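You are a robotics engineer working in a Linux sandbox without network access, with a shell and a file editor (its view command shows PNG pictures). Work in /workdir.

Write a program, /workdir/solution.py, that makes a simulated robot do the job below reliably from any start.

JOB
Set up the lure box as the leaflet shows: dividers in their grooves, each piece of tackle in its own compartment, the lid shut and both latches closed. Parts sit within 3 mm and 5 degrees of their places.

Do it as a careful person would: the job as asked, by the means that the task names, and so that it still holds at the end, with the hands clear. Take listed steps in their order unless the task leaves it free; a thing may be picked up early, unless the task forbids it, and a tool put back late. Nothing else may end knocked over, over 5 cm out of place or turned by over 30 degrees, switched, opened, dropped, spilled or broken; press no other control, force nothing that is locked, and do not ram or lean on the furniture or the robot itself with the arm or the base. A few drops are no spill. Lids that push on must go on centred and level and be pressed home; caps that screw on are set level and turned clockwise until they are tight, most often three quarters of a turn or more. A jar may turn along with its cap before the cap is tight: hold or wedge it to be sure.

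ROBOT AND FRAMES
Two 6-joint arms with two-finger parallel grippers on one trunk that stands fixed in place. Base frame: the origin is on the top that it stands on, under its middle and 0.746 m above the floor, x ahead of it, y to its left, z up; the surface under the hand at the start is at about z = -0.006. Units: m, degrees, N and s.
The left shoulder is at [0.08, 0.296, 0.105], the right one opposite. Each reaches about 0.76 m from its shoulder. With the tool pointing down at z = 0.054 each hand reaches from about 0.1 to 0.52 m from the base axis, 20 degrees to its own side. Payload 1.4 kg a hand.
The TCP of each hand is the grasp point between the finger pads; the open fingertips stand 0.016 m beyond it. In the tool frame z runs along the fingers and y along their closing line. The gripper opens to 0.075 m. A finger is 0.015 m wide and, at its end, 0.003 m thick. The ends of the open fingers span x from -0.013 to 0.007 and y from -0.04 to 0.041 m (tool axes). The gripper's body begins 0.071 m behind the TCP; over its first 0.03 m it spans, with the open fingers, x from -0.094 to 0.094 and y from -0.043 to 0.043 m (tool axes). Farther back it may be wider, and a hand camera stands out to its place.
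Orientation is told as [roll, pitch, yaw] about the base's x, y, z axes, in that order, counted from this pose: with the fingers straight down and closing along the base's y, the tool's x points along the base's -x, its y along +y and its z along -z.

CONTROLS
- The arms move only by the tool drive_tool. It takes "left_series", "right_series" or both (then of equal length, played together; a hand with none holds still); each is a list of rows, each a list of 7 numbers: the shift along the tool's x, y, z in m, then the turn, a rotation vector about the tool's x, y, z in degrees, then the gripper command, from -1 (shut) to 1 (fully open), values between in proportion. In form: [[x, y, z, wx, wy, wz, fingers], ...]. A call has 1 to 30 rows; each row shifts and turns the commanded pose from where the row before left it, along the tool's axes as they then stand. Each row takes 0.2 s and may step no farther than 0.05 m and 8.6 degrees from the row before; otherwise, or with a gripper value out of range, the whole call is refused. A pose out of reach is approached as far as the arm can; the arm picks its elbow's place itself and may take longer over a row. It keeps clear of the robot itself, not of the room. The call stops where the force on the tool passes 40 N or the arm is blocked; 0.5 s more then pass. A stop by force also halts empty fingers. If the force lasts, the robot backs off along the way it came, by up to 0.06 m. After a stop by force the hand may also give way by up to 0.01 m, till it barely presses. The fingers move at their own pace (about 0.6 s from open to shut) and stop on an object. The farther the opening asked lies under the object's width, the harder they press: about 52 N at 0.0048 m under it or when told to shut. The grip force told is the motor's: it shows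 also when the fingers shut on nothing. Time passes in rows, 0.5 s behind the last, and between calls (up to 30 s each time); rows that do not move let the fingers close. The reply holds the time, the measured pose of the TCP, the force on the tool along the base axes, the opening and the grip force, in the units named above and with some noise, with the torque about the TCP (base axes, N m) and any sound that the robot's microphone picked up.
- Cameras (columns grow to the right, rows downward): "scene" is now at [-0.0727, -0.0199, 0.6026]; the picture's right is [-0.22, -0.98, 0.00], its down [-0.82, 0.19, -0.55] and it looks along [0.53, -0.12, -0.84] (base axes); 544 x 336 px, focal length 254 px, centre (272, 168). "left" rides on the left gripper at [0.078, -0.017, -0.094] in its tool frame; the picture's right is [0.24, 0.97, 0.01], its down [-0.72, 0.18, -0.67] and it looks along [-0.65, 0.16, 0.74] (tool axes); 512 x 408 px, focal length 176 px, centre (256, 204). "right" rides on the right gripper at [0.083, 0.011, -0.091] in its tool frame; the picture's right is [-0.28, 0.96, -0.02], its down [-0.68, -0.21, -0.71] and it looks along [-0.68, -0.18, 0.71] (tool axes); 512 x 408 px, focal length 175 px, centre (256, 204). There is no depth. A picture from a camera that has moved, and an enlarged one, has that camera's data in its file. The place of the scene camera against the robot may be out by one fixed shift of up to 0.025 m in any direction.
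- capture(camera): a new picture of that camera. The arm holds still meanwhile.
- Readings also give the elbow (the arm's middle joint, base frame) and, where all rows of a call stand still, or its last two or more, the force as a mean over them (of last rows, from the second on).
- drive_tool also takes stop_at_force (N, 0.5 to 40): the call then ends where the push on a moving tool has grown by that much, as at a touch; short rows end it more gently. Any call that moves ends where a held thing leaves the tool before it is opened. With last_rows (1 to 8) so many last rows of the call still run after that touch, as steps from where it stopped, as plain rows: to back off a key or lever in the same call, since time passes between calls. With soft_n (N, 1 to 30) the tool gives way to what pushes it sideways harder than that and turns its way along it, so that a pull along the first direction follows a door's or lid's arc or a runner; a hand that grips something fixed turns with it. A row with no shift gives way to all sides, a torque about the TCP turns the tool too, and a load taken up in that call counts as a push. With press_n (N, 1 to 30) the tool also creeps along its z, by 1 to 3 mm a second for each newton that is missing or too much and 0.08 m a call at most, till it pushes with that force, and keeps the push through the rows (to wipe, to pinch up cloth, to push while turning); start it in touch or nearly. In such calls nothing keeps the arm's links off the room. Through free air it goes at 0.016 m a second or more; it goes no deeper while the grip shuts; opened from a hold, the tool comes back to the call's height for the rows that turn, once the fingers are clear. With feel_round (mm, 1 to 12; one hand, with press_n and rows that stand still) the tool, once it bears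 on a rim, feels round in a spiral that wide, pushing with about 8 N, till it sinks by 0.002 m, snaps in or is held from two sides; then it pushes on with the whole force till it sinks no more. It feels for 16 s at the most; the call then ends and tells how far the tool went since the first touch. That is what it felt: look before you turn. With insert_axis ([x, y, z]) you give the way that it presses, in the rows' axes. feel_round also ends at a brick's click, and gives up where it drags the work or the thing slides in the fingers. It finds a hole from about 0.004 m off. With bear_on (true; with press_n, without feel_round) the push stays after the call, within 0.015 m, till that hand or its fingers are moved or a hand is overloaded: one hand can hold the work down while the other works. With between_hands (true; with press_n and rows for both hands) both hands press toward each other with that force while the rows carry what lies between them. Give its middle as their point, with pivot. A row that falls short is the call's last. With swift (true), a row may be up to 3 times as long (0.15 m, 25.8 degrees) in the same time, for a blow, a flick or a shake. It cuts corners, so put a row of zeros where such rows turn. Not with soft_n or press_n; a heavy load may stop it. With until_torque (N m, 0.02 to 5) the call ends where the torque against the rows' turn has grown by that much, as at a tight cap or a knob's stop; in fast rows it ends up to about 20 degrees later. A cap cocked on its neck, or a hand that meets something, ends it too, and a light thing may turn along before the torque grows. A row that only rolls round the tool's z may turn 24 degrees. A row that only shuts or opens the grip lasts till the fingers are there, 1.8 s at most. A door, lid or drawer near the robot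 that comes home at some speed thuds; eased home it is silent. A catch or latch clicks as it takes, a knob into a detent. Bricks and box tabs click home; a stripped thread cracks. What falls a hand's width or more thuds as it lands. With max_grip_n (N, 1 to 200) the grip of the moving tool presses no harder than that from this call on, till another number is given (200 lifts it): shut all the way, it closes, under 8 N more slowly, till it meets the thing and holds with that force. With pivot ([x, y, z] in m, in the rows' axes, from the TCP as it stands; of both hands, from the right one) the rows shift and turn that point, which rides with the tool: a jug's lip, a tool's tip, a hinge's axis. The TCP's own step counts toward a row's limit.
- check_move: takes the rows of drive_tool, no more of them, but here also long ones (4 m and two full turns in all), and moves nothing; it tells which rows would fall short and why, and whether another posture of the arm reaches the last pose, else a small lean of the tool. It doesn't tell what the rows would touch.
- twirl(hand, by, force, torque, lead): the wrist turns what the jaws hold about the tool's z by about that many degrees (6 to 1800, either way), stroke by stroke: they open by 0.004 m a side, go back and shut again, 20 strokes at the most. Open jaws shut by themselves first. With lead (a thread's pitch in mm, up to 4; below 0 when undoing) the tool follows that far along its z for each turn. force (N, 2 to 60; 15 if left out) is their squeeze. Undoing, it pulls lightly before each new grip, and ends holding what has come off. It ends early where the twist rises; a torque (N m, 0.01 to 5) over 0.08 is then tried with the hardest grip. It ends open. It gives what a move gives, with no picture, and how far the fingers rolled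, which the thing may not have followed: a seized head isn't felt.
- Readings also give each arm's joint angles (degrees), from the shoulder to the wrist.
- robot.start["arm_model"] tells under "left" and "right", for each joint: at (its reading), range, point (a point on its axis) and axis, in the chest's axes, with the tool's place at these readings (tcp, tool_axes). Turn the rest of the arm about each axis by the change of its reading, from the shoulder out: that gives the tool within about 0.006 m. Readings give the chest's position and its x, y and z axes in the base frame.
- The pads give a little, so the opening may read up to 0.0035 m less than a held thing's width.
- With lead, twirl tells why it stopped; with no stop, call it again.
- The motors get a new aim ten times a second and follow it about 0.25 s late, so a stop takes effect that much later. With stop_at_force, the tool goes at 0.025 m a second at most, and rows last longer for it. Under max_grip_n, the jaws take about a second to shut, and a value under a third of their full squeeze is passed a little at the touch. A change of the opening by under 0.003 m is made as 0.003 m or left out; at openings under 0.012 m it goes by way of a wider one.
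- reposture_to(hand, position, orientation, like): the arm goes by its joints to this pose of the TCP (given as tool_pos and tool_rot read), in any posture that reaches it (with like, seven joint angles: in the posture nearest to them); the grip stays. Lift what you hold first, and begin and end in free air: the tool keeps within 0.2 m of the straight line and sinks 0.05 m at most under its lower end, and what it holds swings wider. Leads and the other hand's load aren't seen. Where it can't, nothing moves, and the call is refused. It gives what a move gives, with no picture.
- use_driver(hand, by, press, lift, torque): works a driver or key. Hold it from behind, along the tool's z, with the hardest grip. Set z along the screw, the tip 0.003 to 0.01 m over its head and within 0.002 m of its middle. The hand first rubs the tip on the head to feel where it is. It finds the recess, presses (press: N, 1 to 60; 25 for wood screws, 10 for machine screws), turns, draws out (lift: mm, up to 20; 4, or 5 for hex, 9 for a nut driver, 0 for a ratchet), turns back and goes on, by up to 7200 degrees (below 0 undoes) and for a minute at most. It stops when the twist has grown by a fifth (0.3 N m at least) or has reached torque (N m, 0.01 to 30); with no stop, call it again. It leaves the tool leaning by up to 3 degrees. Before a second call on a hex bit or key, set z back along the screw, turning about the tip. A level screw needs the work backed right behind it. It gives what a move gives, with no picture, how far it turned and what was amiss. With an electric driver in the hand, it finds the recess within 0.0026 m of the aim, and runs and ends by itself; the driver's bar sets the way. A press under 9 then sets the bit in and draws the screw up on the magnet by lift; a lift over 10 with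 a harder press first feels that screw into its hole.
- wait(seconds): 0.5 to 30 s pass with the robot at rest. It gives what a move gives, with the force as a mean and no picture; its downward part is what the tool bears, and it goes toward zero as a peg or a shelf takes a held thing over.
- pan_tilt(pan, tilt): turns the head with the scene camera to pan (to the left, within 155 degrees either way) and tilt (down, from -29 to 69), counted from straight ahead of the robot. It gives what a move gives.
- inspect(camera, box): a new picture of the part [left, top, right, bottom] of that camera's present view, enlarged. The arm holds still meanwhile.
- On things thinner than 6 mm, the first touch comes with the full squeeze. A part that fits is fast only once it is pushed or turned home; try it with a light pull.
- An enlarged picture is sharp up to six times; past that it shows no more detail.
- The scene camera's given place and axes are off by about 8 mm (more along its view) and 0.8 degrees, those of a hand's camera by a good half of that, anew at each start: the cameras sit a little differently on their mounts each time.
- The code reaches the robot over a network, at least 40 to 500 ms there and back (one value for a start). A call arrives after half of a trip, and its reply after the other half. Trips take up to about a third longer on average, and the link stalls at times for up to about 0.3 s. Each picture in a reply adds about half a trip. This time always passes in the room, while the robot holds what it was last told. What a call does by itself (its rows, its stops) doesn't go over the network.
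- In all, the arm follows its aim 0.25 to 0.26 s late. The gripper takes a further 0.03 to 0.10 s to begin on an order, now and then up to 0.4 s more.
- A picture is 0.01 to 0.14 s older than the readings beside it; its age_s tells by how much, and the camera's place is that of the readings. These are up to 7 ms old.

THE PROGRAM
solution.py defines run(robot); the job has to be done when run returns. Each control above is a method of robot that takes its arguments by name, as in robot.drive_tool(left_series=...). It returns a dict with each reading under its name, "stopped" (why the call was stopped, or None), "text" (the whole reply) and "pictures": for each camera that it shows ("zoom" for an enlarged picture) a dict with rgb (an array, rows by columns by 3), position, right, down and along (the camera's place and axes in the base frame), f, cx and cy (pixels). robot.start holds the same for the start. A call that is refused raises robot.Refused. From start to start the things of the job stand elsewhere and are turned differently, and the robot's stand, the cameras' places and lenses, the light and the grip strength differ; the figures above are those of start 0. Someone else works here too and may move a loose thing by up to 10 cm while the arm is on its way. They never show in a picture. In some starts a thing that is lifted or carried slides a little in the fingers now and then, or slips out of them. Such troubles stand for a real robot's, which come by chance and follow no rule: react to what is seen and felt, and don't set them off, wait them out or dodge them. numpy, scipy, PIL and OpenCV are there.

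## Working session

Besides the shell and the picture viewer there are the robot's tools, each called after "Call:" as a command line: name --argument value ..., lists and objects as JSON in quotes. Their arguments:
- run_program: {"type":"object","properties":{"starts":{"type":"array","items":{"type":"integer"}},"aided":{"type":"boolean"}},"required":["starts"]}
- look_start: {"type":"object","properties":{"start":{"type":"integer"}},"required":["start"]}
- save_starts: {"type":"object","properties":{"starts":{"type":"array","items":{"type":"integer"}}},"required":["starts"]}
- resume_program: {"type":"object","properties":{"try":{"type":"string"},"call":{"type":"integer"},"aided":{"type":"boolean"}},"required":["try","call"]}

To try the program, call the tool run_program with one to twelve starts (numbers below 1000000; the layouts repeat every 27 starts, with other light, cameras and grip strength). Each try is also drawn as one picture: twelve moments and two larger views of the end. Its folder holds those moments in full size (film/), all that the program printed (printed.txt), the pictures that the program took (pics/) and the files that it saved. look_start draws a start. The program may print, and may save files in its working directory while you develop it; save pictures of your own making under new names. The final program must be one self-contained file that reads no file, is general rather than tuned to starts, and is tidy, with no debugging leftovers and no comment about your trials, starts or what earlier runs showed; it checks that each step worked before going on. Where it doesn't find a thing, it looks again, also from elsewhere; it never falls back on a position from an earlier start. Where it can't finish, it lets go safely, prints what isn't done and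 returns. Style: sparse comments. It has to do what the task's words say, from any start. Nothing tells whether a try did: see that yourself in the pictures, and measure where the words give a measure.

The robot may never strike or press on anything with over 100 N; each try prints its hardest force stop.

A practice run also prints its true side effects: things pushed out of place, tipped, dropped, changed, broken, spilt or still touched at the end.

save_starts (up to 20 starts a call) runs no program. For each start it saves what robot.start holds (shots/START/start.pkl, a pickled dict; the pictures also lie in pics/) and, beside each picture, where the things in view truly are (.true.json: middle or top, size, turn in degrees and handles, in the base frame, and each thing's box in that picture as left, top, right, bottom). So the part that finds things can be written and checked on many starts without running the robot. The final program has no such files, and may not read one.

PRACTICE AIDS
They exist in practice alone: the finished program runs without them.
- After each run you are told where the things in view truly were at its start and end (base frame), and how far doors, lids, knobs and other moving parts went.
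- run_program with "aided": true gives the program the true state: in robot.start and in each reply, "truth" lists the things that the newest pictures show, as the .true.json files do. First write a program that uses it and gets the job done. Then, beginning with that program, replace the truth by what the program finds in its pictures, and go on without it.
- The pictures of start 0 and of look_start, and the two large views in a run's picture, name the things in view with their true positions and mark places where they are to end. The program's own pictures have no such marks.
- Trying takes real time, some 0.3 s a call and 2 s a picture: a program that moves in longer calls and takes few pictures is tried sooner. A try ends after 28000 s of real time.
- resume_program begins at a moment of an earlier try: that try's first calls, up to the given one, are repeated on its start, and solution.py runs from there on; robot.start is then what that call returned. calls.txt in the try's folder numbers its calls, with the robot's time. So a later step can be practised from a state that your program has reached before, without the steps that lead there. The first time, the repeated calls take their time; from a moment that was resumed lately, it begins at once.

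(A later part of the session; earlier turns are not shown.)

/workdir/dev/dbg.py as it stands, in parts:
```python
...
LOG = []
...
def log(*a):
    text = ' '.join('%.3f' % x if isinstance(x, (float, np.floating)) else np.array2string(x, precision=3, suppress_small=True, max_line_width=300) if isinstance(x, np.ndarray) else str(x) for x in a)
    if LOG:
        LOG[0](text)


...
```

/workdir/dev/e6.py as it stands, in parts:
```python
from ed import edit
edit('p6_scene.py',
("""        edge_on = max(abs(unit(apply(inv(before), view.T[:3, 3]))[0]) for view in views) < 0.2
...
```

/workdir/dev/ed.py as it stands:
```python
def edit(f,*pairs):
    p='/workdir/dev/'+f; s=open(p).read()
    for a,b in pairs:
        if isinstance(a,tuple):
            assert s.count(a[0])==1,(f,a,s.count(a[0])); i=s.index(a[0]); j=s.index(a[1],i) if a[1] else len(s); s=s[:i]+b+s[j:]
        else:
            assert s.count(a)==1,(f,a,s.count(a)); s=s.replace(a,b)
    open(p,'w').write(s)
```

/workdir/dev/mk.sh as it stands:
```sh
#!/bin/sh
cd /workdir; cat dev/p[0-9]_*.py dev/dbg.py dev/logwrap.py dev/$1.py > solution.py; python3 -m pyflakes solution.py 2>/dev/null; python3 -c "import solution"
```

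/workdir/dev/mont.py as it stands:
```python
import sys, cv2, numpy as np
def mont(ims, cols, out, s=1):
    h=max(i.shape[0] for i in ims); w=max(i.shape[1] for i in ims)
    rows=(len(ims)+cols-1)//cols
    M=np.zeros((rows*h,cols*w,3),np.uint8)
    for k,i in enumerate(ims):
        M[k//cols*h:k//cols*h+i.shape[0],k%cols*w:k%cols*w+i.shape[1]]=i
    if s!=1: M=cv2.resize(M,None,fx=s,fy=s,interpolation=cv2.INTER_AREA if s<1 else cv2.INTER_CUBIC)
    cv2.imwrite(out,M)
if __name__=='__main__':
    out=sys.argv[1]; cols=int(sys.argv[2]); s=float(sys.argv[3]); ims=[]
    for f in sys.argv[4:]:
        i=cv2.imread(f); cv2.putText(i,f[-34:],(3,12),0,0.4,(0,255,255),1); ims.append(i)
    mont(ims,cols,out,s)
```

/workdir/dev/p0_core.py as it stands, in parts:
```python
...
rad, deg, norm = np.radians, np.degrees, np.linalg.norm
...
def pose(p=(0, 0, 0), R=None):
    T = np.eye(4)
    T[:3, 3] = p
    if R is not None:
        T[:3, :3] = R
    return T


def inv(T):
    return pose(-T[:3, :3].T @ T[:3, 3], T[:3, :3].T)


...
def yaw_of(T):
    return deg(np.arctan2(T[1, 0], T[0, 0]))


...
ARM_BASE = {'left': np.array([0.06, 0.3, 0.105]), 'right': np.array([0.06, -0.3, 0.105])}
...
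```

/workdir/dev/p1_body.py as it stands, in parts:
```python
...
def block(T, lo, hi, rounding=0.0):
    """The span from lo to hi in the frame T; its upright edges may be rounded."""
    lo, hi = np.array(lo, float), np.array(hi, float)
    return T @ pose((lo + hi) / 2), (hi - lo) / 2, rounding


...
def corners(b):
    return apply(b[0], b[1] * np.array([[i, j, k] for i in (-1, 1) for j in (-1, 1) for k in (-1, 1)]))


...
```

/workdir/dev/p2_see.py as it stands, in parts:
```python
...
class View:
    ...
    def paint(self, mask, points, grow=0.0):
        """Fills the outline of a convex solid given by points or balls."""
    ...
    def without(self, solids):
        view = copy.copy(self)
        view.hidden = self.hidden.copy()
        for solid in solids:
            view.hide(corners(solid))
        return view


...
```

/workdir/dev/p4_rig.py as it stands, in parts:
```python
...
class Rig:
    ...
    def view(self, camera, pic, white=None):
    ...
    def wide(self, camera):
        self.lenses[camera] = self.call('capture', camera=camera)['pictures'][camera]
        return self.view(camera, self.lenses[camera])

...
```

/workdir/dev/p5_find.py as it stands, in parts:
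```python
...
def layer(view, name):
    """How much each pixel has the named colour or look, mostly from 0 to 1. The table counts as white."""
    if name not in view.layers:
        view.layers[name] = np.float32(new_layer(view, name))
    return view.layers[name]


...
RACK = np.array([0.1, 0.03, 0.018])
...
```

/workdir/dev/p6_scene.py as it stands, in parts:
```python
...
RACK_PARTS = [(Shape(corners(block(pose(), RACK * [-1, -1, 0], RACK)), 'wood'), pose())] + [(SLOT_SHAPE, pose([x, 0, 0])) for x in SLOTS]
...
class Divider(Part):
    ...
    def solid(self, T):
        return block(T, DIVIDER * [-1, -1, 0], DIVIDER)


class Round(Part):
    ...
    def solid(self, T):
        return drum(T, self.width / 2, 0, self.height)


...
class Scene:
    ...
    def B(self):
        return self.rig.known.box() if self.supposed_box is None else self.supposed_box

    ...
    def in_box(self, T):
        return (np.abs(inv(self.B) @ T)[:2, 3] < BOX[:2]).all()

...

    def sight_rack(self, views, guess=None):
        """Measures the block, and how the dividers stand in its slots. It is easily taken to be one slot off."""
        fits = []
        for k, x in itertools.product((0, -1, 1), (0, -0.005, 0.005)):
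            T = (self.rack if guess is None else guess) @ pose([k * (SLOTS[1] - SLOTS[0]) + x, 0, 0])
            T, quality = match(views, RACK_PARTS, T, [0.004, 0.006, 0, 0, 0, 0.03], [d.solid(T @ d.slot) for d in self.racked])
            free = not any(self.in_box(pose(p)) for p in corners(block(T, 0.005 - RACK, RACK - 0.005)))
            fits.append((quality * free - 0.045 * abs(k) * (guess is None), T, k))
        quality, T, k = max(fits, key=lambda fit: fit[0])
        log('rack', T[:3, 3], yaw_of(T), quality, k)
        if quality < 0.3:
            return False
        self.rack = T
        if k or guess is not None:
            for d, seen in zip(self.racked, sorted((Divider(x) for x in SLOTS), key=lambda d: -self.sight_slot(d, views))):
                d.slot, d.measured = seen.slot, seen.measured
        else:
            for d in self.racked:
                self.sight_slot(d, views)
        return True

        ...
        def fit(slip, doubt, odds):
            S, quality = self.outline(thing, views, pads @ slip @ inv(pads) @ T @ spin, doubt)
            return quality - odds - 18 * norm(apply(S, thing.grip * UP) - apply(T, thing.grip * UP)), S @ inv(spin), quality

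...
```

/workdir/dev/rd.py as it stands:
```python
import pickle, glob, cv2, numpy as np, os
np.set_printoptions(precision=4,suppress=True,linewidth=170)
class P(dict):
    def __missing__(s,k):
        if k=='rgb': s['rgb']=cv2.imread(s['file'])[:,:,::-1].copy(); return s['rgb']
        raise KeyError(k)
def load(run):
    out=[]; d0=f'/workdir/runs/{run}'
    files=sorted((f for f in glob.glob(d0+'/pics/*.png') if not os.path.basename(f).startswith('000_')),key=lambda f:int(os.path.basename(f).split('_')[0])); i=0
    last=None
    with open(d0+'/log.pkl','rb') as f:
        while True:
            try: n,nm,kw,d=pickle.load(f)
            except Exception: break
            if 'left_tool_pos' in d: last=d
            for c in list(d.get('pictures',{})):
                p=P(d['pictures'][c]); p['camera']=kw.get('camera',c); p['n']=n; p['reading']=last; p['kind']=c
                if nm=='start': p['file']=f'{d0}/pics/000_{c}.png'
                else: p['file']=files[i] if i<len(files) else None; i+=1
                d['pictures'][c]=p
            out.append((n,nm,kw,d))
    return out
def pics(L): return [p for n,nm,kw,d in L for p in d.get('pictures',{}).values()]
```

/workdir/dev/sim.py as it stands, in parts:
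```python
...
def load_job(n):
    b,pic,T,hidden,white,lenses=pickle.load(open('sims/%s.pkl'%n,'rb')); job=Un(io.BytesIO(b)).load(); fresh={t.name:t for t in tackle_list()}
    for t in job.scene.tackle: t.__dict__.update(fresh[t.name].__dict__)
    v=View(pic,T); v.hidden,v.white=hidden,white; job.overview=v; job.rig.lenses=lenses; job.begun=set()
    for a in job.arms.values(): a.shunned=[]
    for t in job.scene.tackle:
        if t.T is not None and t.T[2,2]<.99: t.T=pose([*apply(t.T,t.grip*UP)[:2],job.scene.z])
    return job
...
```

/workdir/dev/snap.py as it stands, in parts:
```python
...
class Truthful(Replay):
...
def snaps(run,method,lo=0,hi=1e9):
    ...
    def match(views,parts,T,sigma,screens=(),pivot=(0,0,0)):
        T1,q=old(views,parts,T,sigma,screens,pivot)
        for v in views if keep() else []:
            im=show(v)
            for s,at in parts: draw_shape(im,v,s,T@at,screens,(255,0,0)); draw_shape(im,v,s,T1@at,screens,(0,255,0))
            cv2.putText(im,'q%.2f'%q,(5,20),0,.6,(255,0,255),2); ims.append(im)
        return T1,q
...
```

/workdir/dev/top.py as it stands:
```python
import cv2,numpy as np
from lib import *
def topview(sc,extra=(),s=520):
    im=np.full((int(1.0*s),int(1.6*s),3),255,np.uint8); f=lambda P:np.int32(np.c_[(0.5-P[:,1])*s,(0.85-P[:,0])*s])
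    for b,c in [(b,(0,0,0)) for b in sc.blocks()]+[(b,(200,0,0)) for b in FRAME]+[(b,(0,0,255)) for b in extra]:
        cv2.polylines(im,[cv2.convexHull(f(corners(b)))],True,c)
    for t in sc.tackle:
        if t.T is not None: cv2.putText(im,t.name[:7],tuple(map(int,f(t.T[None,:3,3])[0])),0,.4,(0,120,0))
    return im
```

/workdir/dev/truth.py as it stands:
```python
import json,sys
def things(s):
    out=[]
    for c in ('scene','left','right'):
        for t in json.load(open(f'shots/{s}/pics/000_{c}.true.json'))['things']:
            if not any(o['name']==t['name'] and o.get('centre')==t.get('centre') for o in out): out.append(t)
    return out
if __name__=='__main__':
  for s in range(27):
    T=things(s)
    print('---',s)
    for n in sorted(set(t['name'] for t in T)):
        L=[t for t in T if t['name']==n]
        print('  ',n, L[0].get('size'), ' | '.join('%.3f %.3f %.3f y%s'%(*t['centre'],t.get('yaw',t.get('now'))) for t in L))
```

```bash
cd /workdir/dev; cat > t1.py <<'E'
from ed import edit
edit('p6_scene.py',(('''    def sight_rack(self, views, guess=None):''','''            for d, seen in zip(self.racked'''),'''    def wood_overlap(self, view, T):
        """How well the wood in the view agrees with the block at T."""
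        body, near = (view.paint(np.zeros_like(view.hidden), corners(block(T, size * [-1, -1, 0], size))) for size in (RACK, RACK * [1.7, 1, 1]))
        seen, wood = (near > 0) & (view.hidden == 0), layer(view, 'wood')
        bare = body > view.without([d.solid(T @ d.slot) for d in self.racked]).hidden
        return (bare * wood)[seen].sum() / (np.maximum(bare, wood)[seen].sum() + 1)

    def sight_rack(self, views, guess=None):
        """Measures the block, and how the dividers stand in its slots. It is easily taken to be a slot or two off."""
        fits, start = [], self.rack if guess is None else guess
        for x in np.r_[-0.004, 0.004, np.linspace(-0.068, 0.068, 17)]:
            T = start @ pose([x, 0, 0])
            T, quality = match(views, RACK_PARTS, T, [0.004, 0.006, 0, 0, 0, 0.03], [d.solid(T @ d.slot) for d in self.racked])
            if not any(self.in_box(pose(p)) for p in corners(block(T, 0.005 - RACK, RACK - 0.005))):
                anew = guess is not None or abs((inv(start) @ T)[0, 3]) > 0.016
                fits.append((quality + 0.5 * self.wood_overlap(views[0], T) - 0.05 * anew, quality, T, anew))
        _, quality, T, anew = max(fits, key=lambda fit: fit[0], default=(0, 0, start, False))
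        log('rack', T[:3, 3], yaw_of(T), quality, anew, 2 * (_ - quality + 0.05 * anew))
        if quality < 0.27 + 0.03 * anew:
            return False
        self.rack = T
        if anew:
'''))
E
python3 t1.py; for c in 54 73 98 105 112; do python3 - <<E 2>&1 | tail -5
from snap import *
lib.LOG[:]=[print]
for i,job,a in snaps('039_start238','sight',$c-3,$c):
    if a[0].slot is not None: job.scene.sight_rack([job.rig.wide('right')])
E
done; python3 - <<E 2>&1 | tail -8
from snap import *
lib.LOG[:]=[print]
for i,job,a in snaps('038_start218','sight',0,200):
    if a[0].slot is not None: job.scene.sight_rack([job.rig.wide('right')])
E
```

```text
rack [ 0.145 -0.599 -0.006] -94.173 0.442 True 0.440
rack [ 0.147 -0.599 -0.006] -94.120 0.371 True 0.572
rack [ 0.145 -0.599 -0.006] -94.287 0.356 True 0.488
rack [ 0.489 -0.351 -0.006] 142.247 0.459 True 0.617
rack [ 0.462 -0.329 -0.006] 142.198 0.380 False 0.567
rack [ 0.49  -0.351 -0.006] 141.990 0.507 False 0.712
rack [ 0.491 -0.351 -0.006] 142.446 0.468 False 0.730
rack [ 0.49  -0.349 -0.006] 142.865 0.477 False 0.776
rack [ 0.49  -0.349 -0.006] 142.900 0.446 False 0.865
rack [ 0.488 -0.349 -0.006] 143.221 0.458 False 0.871
```

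```bash
cd /workdir/dev; cat > t1.py <<'E'
from sim import *
job=load_job('217'); sc=job.scene
for t in sc.tackle: print(t.name,t.T[:3,3].round(3),t.T[2,2].round(3), round(norm(t.T[:2,3]-ARM_BASE['right'][:2]),3),round(norm(t.T[:2,3]-ARM_BASE['left'][:2]),3))
print(sc.B[:3,3],yaw_of(sc.B),sc.rack[:3,3],yaw_of(sc.rack))
from top import topview; cv2.imwrite('/tmp/a.png',topview(sc))
L=pickle.load(open('layouts.pkl','rb')); print(type(L), list(L)[:3] if isinstance(L,dict) else L[0])
k=list(L)[0]; print(L[k] if not isinstance(L[k],dict) else list(L[k].items())[:2])
E
python3 t1.py | cut -c1-700; cat p0_core.py | sed -n 1,175p
```

```text
red bobber [ 0.442 -0.941 -0.006] 1.0 0.746 1.298
split shot tub [ 0.317 -0.266 -0.006] 1.0 0.259 0.622
yellow bobber [ 0.349 -0.802 -0.006] 1.0 0.58 1.14
swivel tub [ 0.274 -1.009 -0.006] 1.0 0.741 1.326
leader spool [ 0.491 -0.927 -0.006] 1.0 0.761 1.3
orange crankbait [ 0.484 -0.385 -0.006] 1.0 0.433 0.806
blue crankbait [ 0.518 -0.448 -0.006] 1.0 0.481 0.877
white crankbait [ 0.585 -0.311 -0.006] 1.0 0.525 0.806
[ 0.3101 -0.5596 -0.0056] -171.84150600636468 [ 0.1785 -0.793  -0.0056] 106.37871843408082
<class 'dict'> [0, 1, 2]
[('B', array([[ 0.9976, -0.0698,  0.    ,  0.3579],
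       [ 0.0698,  0.9976,  0.    , -0.043 ],
       [ 0.    ,  0.    ,  1.    , -0.006 ],
       [ 0.    ,  0.    ,  0.    ,  1.    ]])), ('items', [('divider', array([[ 0.866,  0.5  ,  0.   ,  0.463],
       [-0.5  ,  0.866,  0.   , -0.333],
       [ 0.   ,  0.   ,  1.   ,  0.02 ],
       [ 0.   ,  0.   ,  0.   ,  1.   ]])), ('divider', array([[ 0.866,  0.5  ,  0.   ,  0.492],
       [-0.5  ,  0.866,  0.   , -0.35 ],
       [ 0.   ,  0.   ,  1.   ,  0.02 ],
       [ 0.   ,  0.   ,  0.   ,  1.   ]])), ('divider', array([[ 0.866,  0.5  ,  0.   ,  0.522],
       [-0.5  ,  0.866,  0.   , -0.367],
       [ 0.   ,  0.   ,  1.   ,  0.02 ],
       [ 0.   ,  0.   ,  0.   ,  1.   ]])), ('divider', array([[ 0.866,  0.5  ,  0.   ,  0.551],
       [-0.5  ,  0.866,  0.   , -0.384],
       [ 0.   ,  0.   ,  1.   ,  0.02 ],
       [ 0.   ,  0.   ,  0.   ,  1.   ]])), ('divider', array([[ 0.866,  0.5  ,  0.   ,  0.581],
       [-0.5  ,  0.866,  0.   , -0.401],
       [ 0.   ,  0.   ,  1.   ,  0.02 ],
       [ 0.   ,  0.   ,  0.   ,  1.   ]])), ('divider', array([[ 0.8746,  0.4848,  0.    ,  0.621 ],
       [-0.4848,  0.8746,  0.    , -0.397 ],
       [ 0.    ,  0.    ,  1.    ,  0.02  ],
       [ 0.    ,  0.    ,  0.    ,  1.    ]])), ('round bobber', array([[ 0.8192,  0.5736,  0.    ,  0.33  ],
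       [-0.5736,  0.8192,  0.    , -0.441 ],
       [ 0.    ,  0.    ,  1.    ,  0.011 ],
       [ 0.    ,  0.    ,  0.    ,  1.    ]])), ('split shot tub', array([[-0.9976,  0.0698,  0.    ,  0.531 ],
       [-0.0698, -0.9976,  0.    , -0.217 ],
       [ 0.    ,  0.    ,  1.    ,  0.008 ],
       [ 0.    ,  0.    ,  0.    ,  1.    ]])), ('round bobber', array([[ 0.0872, -0.9962,  0.    ,  0.707 ],
       [ 0.9962,  0.0872,  0.    , -0.245 ],
       [ 0.    ,  0.    ,  1.    ,  0.011 ],
       [ 0.    ,  0.    ,  0.    ,  1.    ]])), ('swivel tub', array([[-0.7431, -0.6691,  0.    ,  0.627 ],
       [ 0.6691, -0.7431,  0.    , -0.259 ],
       [ 0.    ,  0.    ,  1.    ,  0.008 ],
       [ 0.    ,  0.    ,  0.    ,  1.    ]])), ('leader spool', array([[-0.9063,  0.4226,  0.    ,  0.226 ],
       [-0.4226, -0.9063,  0.    , -0.245 ],
       [ 0.    ,  0.    ,  1.    ,  0.003 ],
       [ 0.    ,  0.    ,  0.    ,  1.    ]])), ('small crankbait', array([[ 0.9986,  0.0523,  0.    ,  0.168 ],
       [-0.0523,  0.9986,  0.    ,  0.064 ],
       [ 0.    ,  0.    ,  1.    ,  0.003 ],
       [ 0.    ,  0.    ,  0.    ,  1.    ]])), ('small crankbait', array([[-0.8192,  0.5736,  0.    ,  0.096 ],
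       [-0.5736, -0.8192,  0.    ,  0.1   ],
       [ 0.    ,  0.    ,  1.    ,  0.003 ],
       [ 0.    ,  0.    ,  0.    ,  1.    ]])), ('small crankbait', array([[ 0.9998, -0.0175,  0.    ,  0.101 ],
       [ 0.0175,  0.9998,  0.    , -0.046 ],
       [ 0.    ,  0.    ,  1.    ,  0.003 ],
       [ 0.    ,  0.    ,  0.    ,  1.    ]]))])]
"""Stocks the lure box as its leaflet shows, then shuts the lid and both latches."""
import copy
import itertools
import re
from collections import namedtuple

import cv2
import numpy as np
from scipy import ndimage
from scipy.spatial import ConvexHull
from scipy.spatial.transform import Rotation

rad, deg, norm = np.radians, np.degrees, np.linalg.norm
UP = np.array([0.0, 0.0, 1.0])
DOWN = np.diag([-1.0, 1.0, -1.0])


# ---------------------------------------------------------------- geometry

def rot(v):
    return cv2.Rodrigues(np.asarray(v, float))[0]


def rotvec(R):
    return Rotation.from_matrix(R).as_rotvec()


def rx(a):
    return rot([rad(a), 0, 0])


def ry(a):
    return rot([0, rad(a), 0])


def rz(a):
    return rot([0, 0, rad(a)])


def unit(v):
    v = np.asarray(v, float)
    return v / (norm(v, axis=-1, keepdims=True) + 1e-12)


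def wrap(a, period=360.0):
    return (a + period / 2) % period - period / 2


def pose(p=(0, 0, 0), R=None):
    T = np.eye(4)
    T[:3, 3] = p
    if R is not None:
        T[:3, :3] = R
    return T


def inv(T):
    return pose(-T[:3, :3].T @ T[:3, 3], T[:3, :3].T)


def apply(T, p):
    return np.asarray(p, float) @ T[:3, :3].T + T[:3, 3]


def shifted(T, d):
    return pose(T[:3, 3] + d, T[:3, :3])


def nudged(T, x):
    """T shifted by x[:3] and turned about its own origin by x[3:], both in the outer axes."""
    return pose(T[:3, 3] + x[:3], rot(x[3:6]) @ T[:3, :3])


def gap(A, B):
    """The nudge that takes A to B."""
    return np.r_[B[:3, 3] - A[:3, 3], rotvec(B[:3, :3] @ A[:3, :3].T)]


def between(A, B, n):
    return [nudged(A, gap(A, B) * s) for s in np.linspace(0, 1, n)]


def apart(A, B):
    """The distance between two poses, with a turn counted as its way at 5 cm from the axis."""
    return norm(gap(A, B) * [1, 1, 1, 0.05, 0.05, 0.05])


def yaw_of(T):
    return deg(np.arctan2(T[1, 0], T[0, 0]))


# ---------------------------------------------------------------- kinematics

ARM_BASE = {'left': np.array([0.06, 0.3, 0.105]), 'right': np.array([0.06, -0.3, 0.105])}
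SHOULDER, UPPER, FORE, FORE_BEND, WRIST = 0.02, 0.26403, 0.25225, 13.75, 0.074
FLANGE = np.array([0.044, 0.0, 0.1663])
Q_LOW = np.array([-148.0, -88, 2, -88, -88, -118])
Q_HIGH = np.array([148.0, 118, 175, 88, 88, 118])


def chain(side, q):
    """The tool's pose, and a point on each joint's axis with that axis."""
    Z = rz(q[0])
    out, across = Z[:, 0], Z[:, 1]

    def link(a):
        return np.sin(rad(a)) * out + np.cos(rad(a)) * UP

    shoulder = ARM_BASE[side] + SHOULDER * out
    elbow = shoulder + UPPER * link(q[1])
    wrist = elbow + FORE * link(q[1] + q[2] - FORE_BEND)
    knuckle = wrist + WRIST * link(q[1] + q[2] + q[3])
    R4 = Z @ ry(q[1] + q[2] + q[3])
    R = R4 @ rx(q[4]) @ rz(q[5])
    points = np.array([ARM_BASE[side], shoulder, elbow, wrist, knuckle, knuckle])
    axes = np.array([UP, across, across, across, R4[:, 0], R[:, 2]])
    return pose(knuckle + R @ FLANGE, R), points, axes


def fk(side, q):
    return chain(side, q)[0]


def ik(side, T):
    """Joint angles for a tool pose, or None where the arm is too short."""
    R = T[:3, :3]
    k = T[:3, 3] - R @ FLANGE - ARM_BASE[side]
    q0 = deg(np.arctan2(k[1], k[0]))
    L = rz(-q0) @ R
    pitch = deg(np.arctan2(L[0, 2], L[2, 2])) % 360
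    M = ry(-pitch) @ L
    r = np.hypot(k[0], k[1]) - SHOULDER - WRIST * np.sin(rad(pitch))
    h = k[2] - WRIST * np.cos(rad(pitch))
    c = (r * r + h * h - UPPER ** 2 - FORE ** 2) / (2 * UPPER * FORE)
    if abs(c) > 1:
        return None
    bend = np.arccos(c)
    q1 = deg(np.arctan2(r, h) - np.arctan2(FORE * np.sin(bend), UPPER + FORE * c))
    q2 = deg(bend) + FORE_BEND
    return np.array([q0, q1, q2, pitch - q1 - q2, deg(np.arctan2(-M[1, 2], M[2, 2])),
                     deg(np.arctan2(-M[0, 1], M[0, 0]))])


def read_pose(reply, side):
    a = reply[side + '_tool_rot']
    return pose(reply[side + '_tool_pos'], rz(a[2]) @ ry(a[1]) @ rx(a[0]) @ DOWN)


def jacobian(side, q):
    """The tool's nudge for a degree of each joint."""
    T, points, axes = chain(side, q)
    return rad(np.vstack([np.cross(axes, T[:3, 3] - points).T, axes.T]))


def joints_near(side, q, T, doubt):
    """Joint angles within about doubt of q that fit the tool's reading T."""
    weight = 1 / np.array([0.0001] * 3 + [0.001] * 3)
    J = jacobian(side, q) * weight[:, None]
    return q + np.linalg.solve(J.T @ J + np.eye(6) / doubt ** 2, J.T @ (weight * gap(fk(side, q), T)))


def read_joints(reply, side):
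    q = np.array(reply[side + '_joint angles'])[[0, 1, 3, 4, 5, 6]] - [0, 0, 0, 0, 90, 0]
    if side == 'left':
        q *= [-1, 1, 1, 1, -1, -1]
    return joints_near(side, q, read_pose(reply, side), 0.04)


def weight_torques(side, q):
    T, points, axes = chain(side, q)
    middles = np.vstack([(points[1:4] + points[2:5]) / 2, points[4], apply(T, [-0.04, 0, -0.1])])
    weights = 9.81 * np.array([1.2, 1.0, 0.45, 0.4, 0.8]) * (np.arange(1, 6) >= np.arange(6)[:, None])
    lever = weights @ middles - weights.sum(1)[:, None] * points
    return lever[:, 0] * axes[:, 1] - lever[:, 1] * axes[:, 0]
```

View /tmp/a.png

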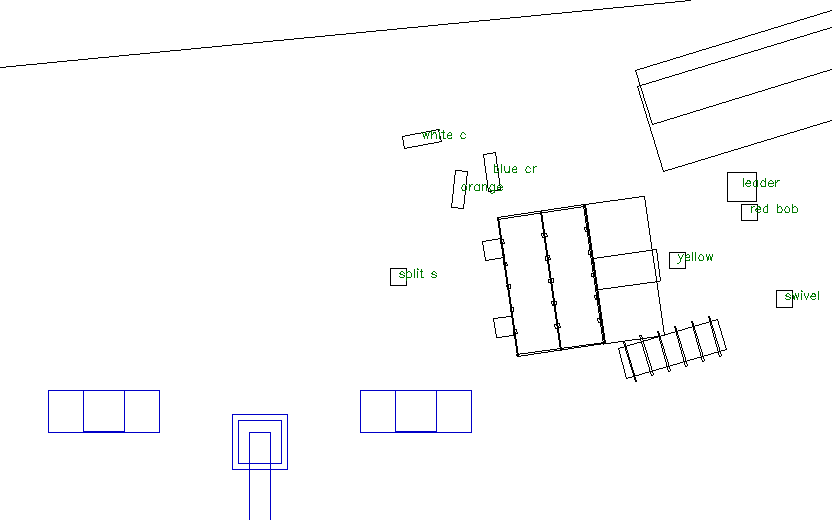

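```bash
cd /workdir/dev; cat > t1.py <<'E'
from lib import *
L=pickle.load(open('layouts.pkl','rb'))
for k in sorted(L,key=lambda k:(k%27,k)):
    far=[(n[:9],round(float(min(norm(T[:2,3]-b[:2]) for b in ARM_BASE.values())),3)) for n,T in L[k]['items'] if n!='divider' and 'block' not in n and 'leaf' not in n]
    far=[f for f in far if f[1]>.675]
    if far or k%27==1: print(k,k%27,len(L[k]['items']),L[k]['B'][:2,3].round(2),far)
print(len(L))
E
python3 t1.py; cat p1_body.py
```

```text
1 1 16 [ 0.25 -0.14] []
28 1 16 [ 0.31 -0.56] [('round bob', 0.745), ('swivel tu', 0.736), ('leader sp', 0.757)]
55 1 16 [ 0.25 -0.14] []
109 1 16 [ 0.31 -0.56] [('swivel tu', 0.736), ('leader sp', 0.757), ('round bob', 0.745)]
136 1 16 [ 0.31 -0.56] [('round bob', 0.745), ('swivel tu', 0.736), ('leader sp', 0.757)]
118 10 15 [ 0.41 -0.12] [('round bob', 0.683)]
145 10 15 [ 0.41 -0.12] [('round bob', 0.683)]
73

# ---------------------------------------------------------------- solids: blocks, and balls (x, y, z, radius)

def beads(a, b, n):
    return np.linspace(np.array(a, float), np.array(b, float), n)


def moved(T, balls):
    return np.c_[apply(T, balls[:, :3]), balls[:, 3]]


def block(T, lo, hi, rounding=0.0):
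    """The span from lo to hi in the frame T; its upright edges may be rounded."""
    lo, hi = np.array(lo, float), np.array(hi, float)
    return T @ pose((lo + hi) / 2), (hi - lo) / 2, rounding


def drum(T, radius, bottom, top):
    return block(T, [-radius, -radius, bottom], [radius, radius, top], radius)


def around(balls):
    """A block that holds these balls."""
    middle = balls[:, :3].mean(0)
    axes = np.linalg.svd(balls[:, :3] - middle)[2].T
    local = (balls[:, :3] - middle) @ axes
    return block(pose(middle, axes), (local - balls[:, 3:]).min(0), (local + balls[:, 3:]).max(0))


def corners(b):
    return apply(b[0], b[1] * np.array([[i, j, k] for i in (-1, 1) for j in (-1, 1) for k in (-1, 1)]))


class Solids:
    def __init__(self, blocks):
        self.blocks = list(blocks)
        self.T, self.half, self.rounding = (np.array([b[k] for b in blocks]) for k in range(3))

    def distances(self, P, pick=slice(None)):
        T, half, r = self.T[pick], self.half[pick], self.rounding[pick, None]
        d = np.abs((P[None] - T[:, None, :3, 3]) @ T[:, :3, :3]) - half[:, None]
        x, y, z = d[..., 0] + r, d[..., 1] + r, d[..., 2]
        flat = np.hypot(np.maximum(x, 0), np.maximum(y, 0)) + np.minimum(np.maximum(x, y), 0) - r
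        return np.hypot(np.maximum(flat, 0), np.maximum(z, 0)) + np.minimum(np.maximum(flat, z), 0)

    def clearance(self, balls, most=0.05):
        """The least distance to any of the balls, counted up to most."""
        middle = balls[:, :3].mean(0)
        size = (norm(balls[:, :3] - middle, axis=1) + balls[:, 3]).max()
        near = self.distances(middle[None])[:, 0] < size + most
        return min(most, (self.distances(balls[:, :3], near) - balls[:, 3]).min()) if near.any() else most


# ---------------------------------------------------------------- the robot's body

OPEN, TIP = 0.075, 0.0163


def finger_balls():
    """One finger, its pad in the plane y = 0: a triangle that thickens towards the hand."""
    z, back, front, thick = np.array([[-60, -50, -40, -20, -10, 0, 16], [-94, -66, -50, -33, -27, -20, -5],
                                      [12.5, 11.7, 11, 9.4, 8.7, 8, 6], [23, 22, 18, 10.5, 6.5, 4.3, 2.4]]) / 1000
    rows = []
    for h in np.array([15, 11, 7, 3, -1, -5, -10, -15, -21, -28, -37, -48]) / 1000:
        r = np.interp(h, z, thick) / 2
        rows.append(beads([np.interp(h, z, back) + r, r, h, r], [np.interp(h, z, front) - r, r, h, r], 3 + int(h < 5)))
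    return np.vstack(rows)


FINGER = finger_balls()
HEEL = beads([-0.088, 0.012, -0.069, 0.012], [0.002, 0.012, -0.069, 0.012], 6)
PALM = np.array([[x, y, -0.086, 0.018] for x in (-0.081, -0.056, -0.032, -0.007) for y in (-0.029, 0, 0.029)])
BARREL = beads([-0.044, 0, -0.115, 0.032], [-0.044, 0, -0.19, 0.032], 4)
STALK = {side: np.vstack([beads([0, 0, -0.125, 0.012], [0.09, y, -0.107, 0.012], 5), [0.09, y, -0.105, 0.026]])
         for side, y in (('left', -0.016), ('right', 0.016))}
MAST = [drum(pose(), 0.053, -0.02, 0.04), drum(pose(), 0.042, 0, 0.095), drum(pose([0, 0, 0.08], ry(-19.5)), 0.02, 0, 0.48)]
FRAME = MAST + [block(pose(p * [1, 1, 0]), [-0.042, -0.107, -0.02], [0.039, 0.107, 0.009]) for p in ARM_BASE.values()] + [
    drum(pose(p * [1, 1, 0]), 0.04, 0, 0.13) for p in ARM_BASE.values()]


def hand_parts(side, width):
    finger, heel, flip = FINGER + [0, width / 2, 0, 0], HEEL + [0, width / 2, 0, 0], [1, -1, 1, 1]
    return [finger, finger * flip, heel, heel * flip, PALM, BARREL, STALK[side]]


def link_parts(side, q, stand):
    """The tool's pose, and the wrist, forearm and upper arm."""
    T, (_, shoulder, elbow, wrist, knuckle, _), axes = chain(side, q)
    crook = elbow + 0.06 * rot(rad(FORE_BEND - 90) * axes[1]) @ unit(wrist - elbow)
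    joint = np.array([[*wrist, 0.045], [*knuckle, 0.04], [*(knuckle - 0.06 * axes[4]), 0.042]])
    parts = [joint, beads([*crook, 0.05], [*wrist, 0.036], 7), beads([*shoulder, 0.042], [*elbow, 0.048], 7)]
    return stand @ T, [moved(stand, part) for part in parts]


GUARDED = np.vstack([beads([-3, 32, -3, 16], [-84, 49, -65, 16], 5), beads([-2, 52, -58, 13], [-52, 51, -70, 13], 4)])
GUARDED = np.vstack([GUARDED, GUARDED * [1, -1, 1, 1], beads([-27, -4, -130, 15], [85, 18, -112, 15], 5)]) / 1000
RODS = np.array([[0, 0, 0, 0, 0, 32, 52], [14, 0, 75, -178, 0, 530, 20], [62, 223, 31, 62, 377, 31, 41], [60, 300, 0, 60, 300, 110, 46],
                 [62, -223, 31, 62, -377, 31, 41], [60, -300, 0, 60, -300, 110, 46]]) / 1000


def guard_gap(side, q):
    """How far a joint command is from being refused because the robot would meet itself. The fingers count as open."""
    T, (wrist, forearm, upper) = link_parts(side, q, pose())
    balls = np.vstack([np.c_[np.vstack([forearm, wrist])[:, :3], [0.043] * 8 + [0.049, 0.039]],
                       moved(T, GUARDED * [1, 1 if side == 'right' else -1, 1, 1])])
    rods = np.vstack([[*upper[0, :3], *upper[-1, :3], 0.046], RODS])[:, None]
    P, d = balls[:, :3] - rods[..., :3], rods[..., 3:6] - rods[..., :3]
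    gaps = norm(P - np.clip((P * d).sum(2) / (d * d).sum(2), 0, 1)[..., None] * d, axis=2) - balls[:, 3] - rods[..., 6]
    return min(gaps[0, len(forearm):].min(), gaps[1:].min())
```

```bash
cd /workdir/dev; ./mk.sh r10; timeout 500 python3 sim.py 1 216 219 220 223 229 241 | cut -c1-200
```

```text
216 1 36s d5 S:rack | yb stop | st stop | bc calleft | wc stop | bb S:rack
220 1 27s wc stop calleft
223 1 28s st (moved) T:ub is not where it was | wc calleft stop
229 1 36s d5 S:rack | rb S:box stop | st stop | st stop | oc stop | bb S:rack
241 1 38s st stop | st calleft | ls (moved) T:ol is not where it was | oc stop
```

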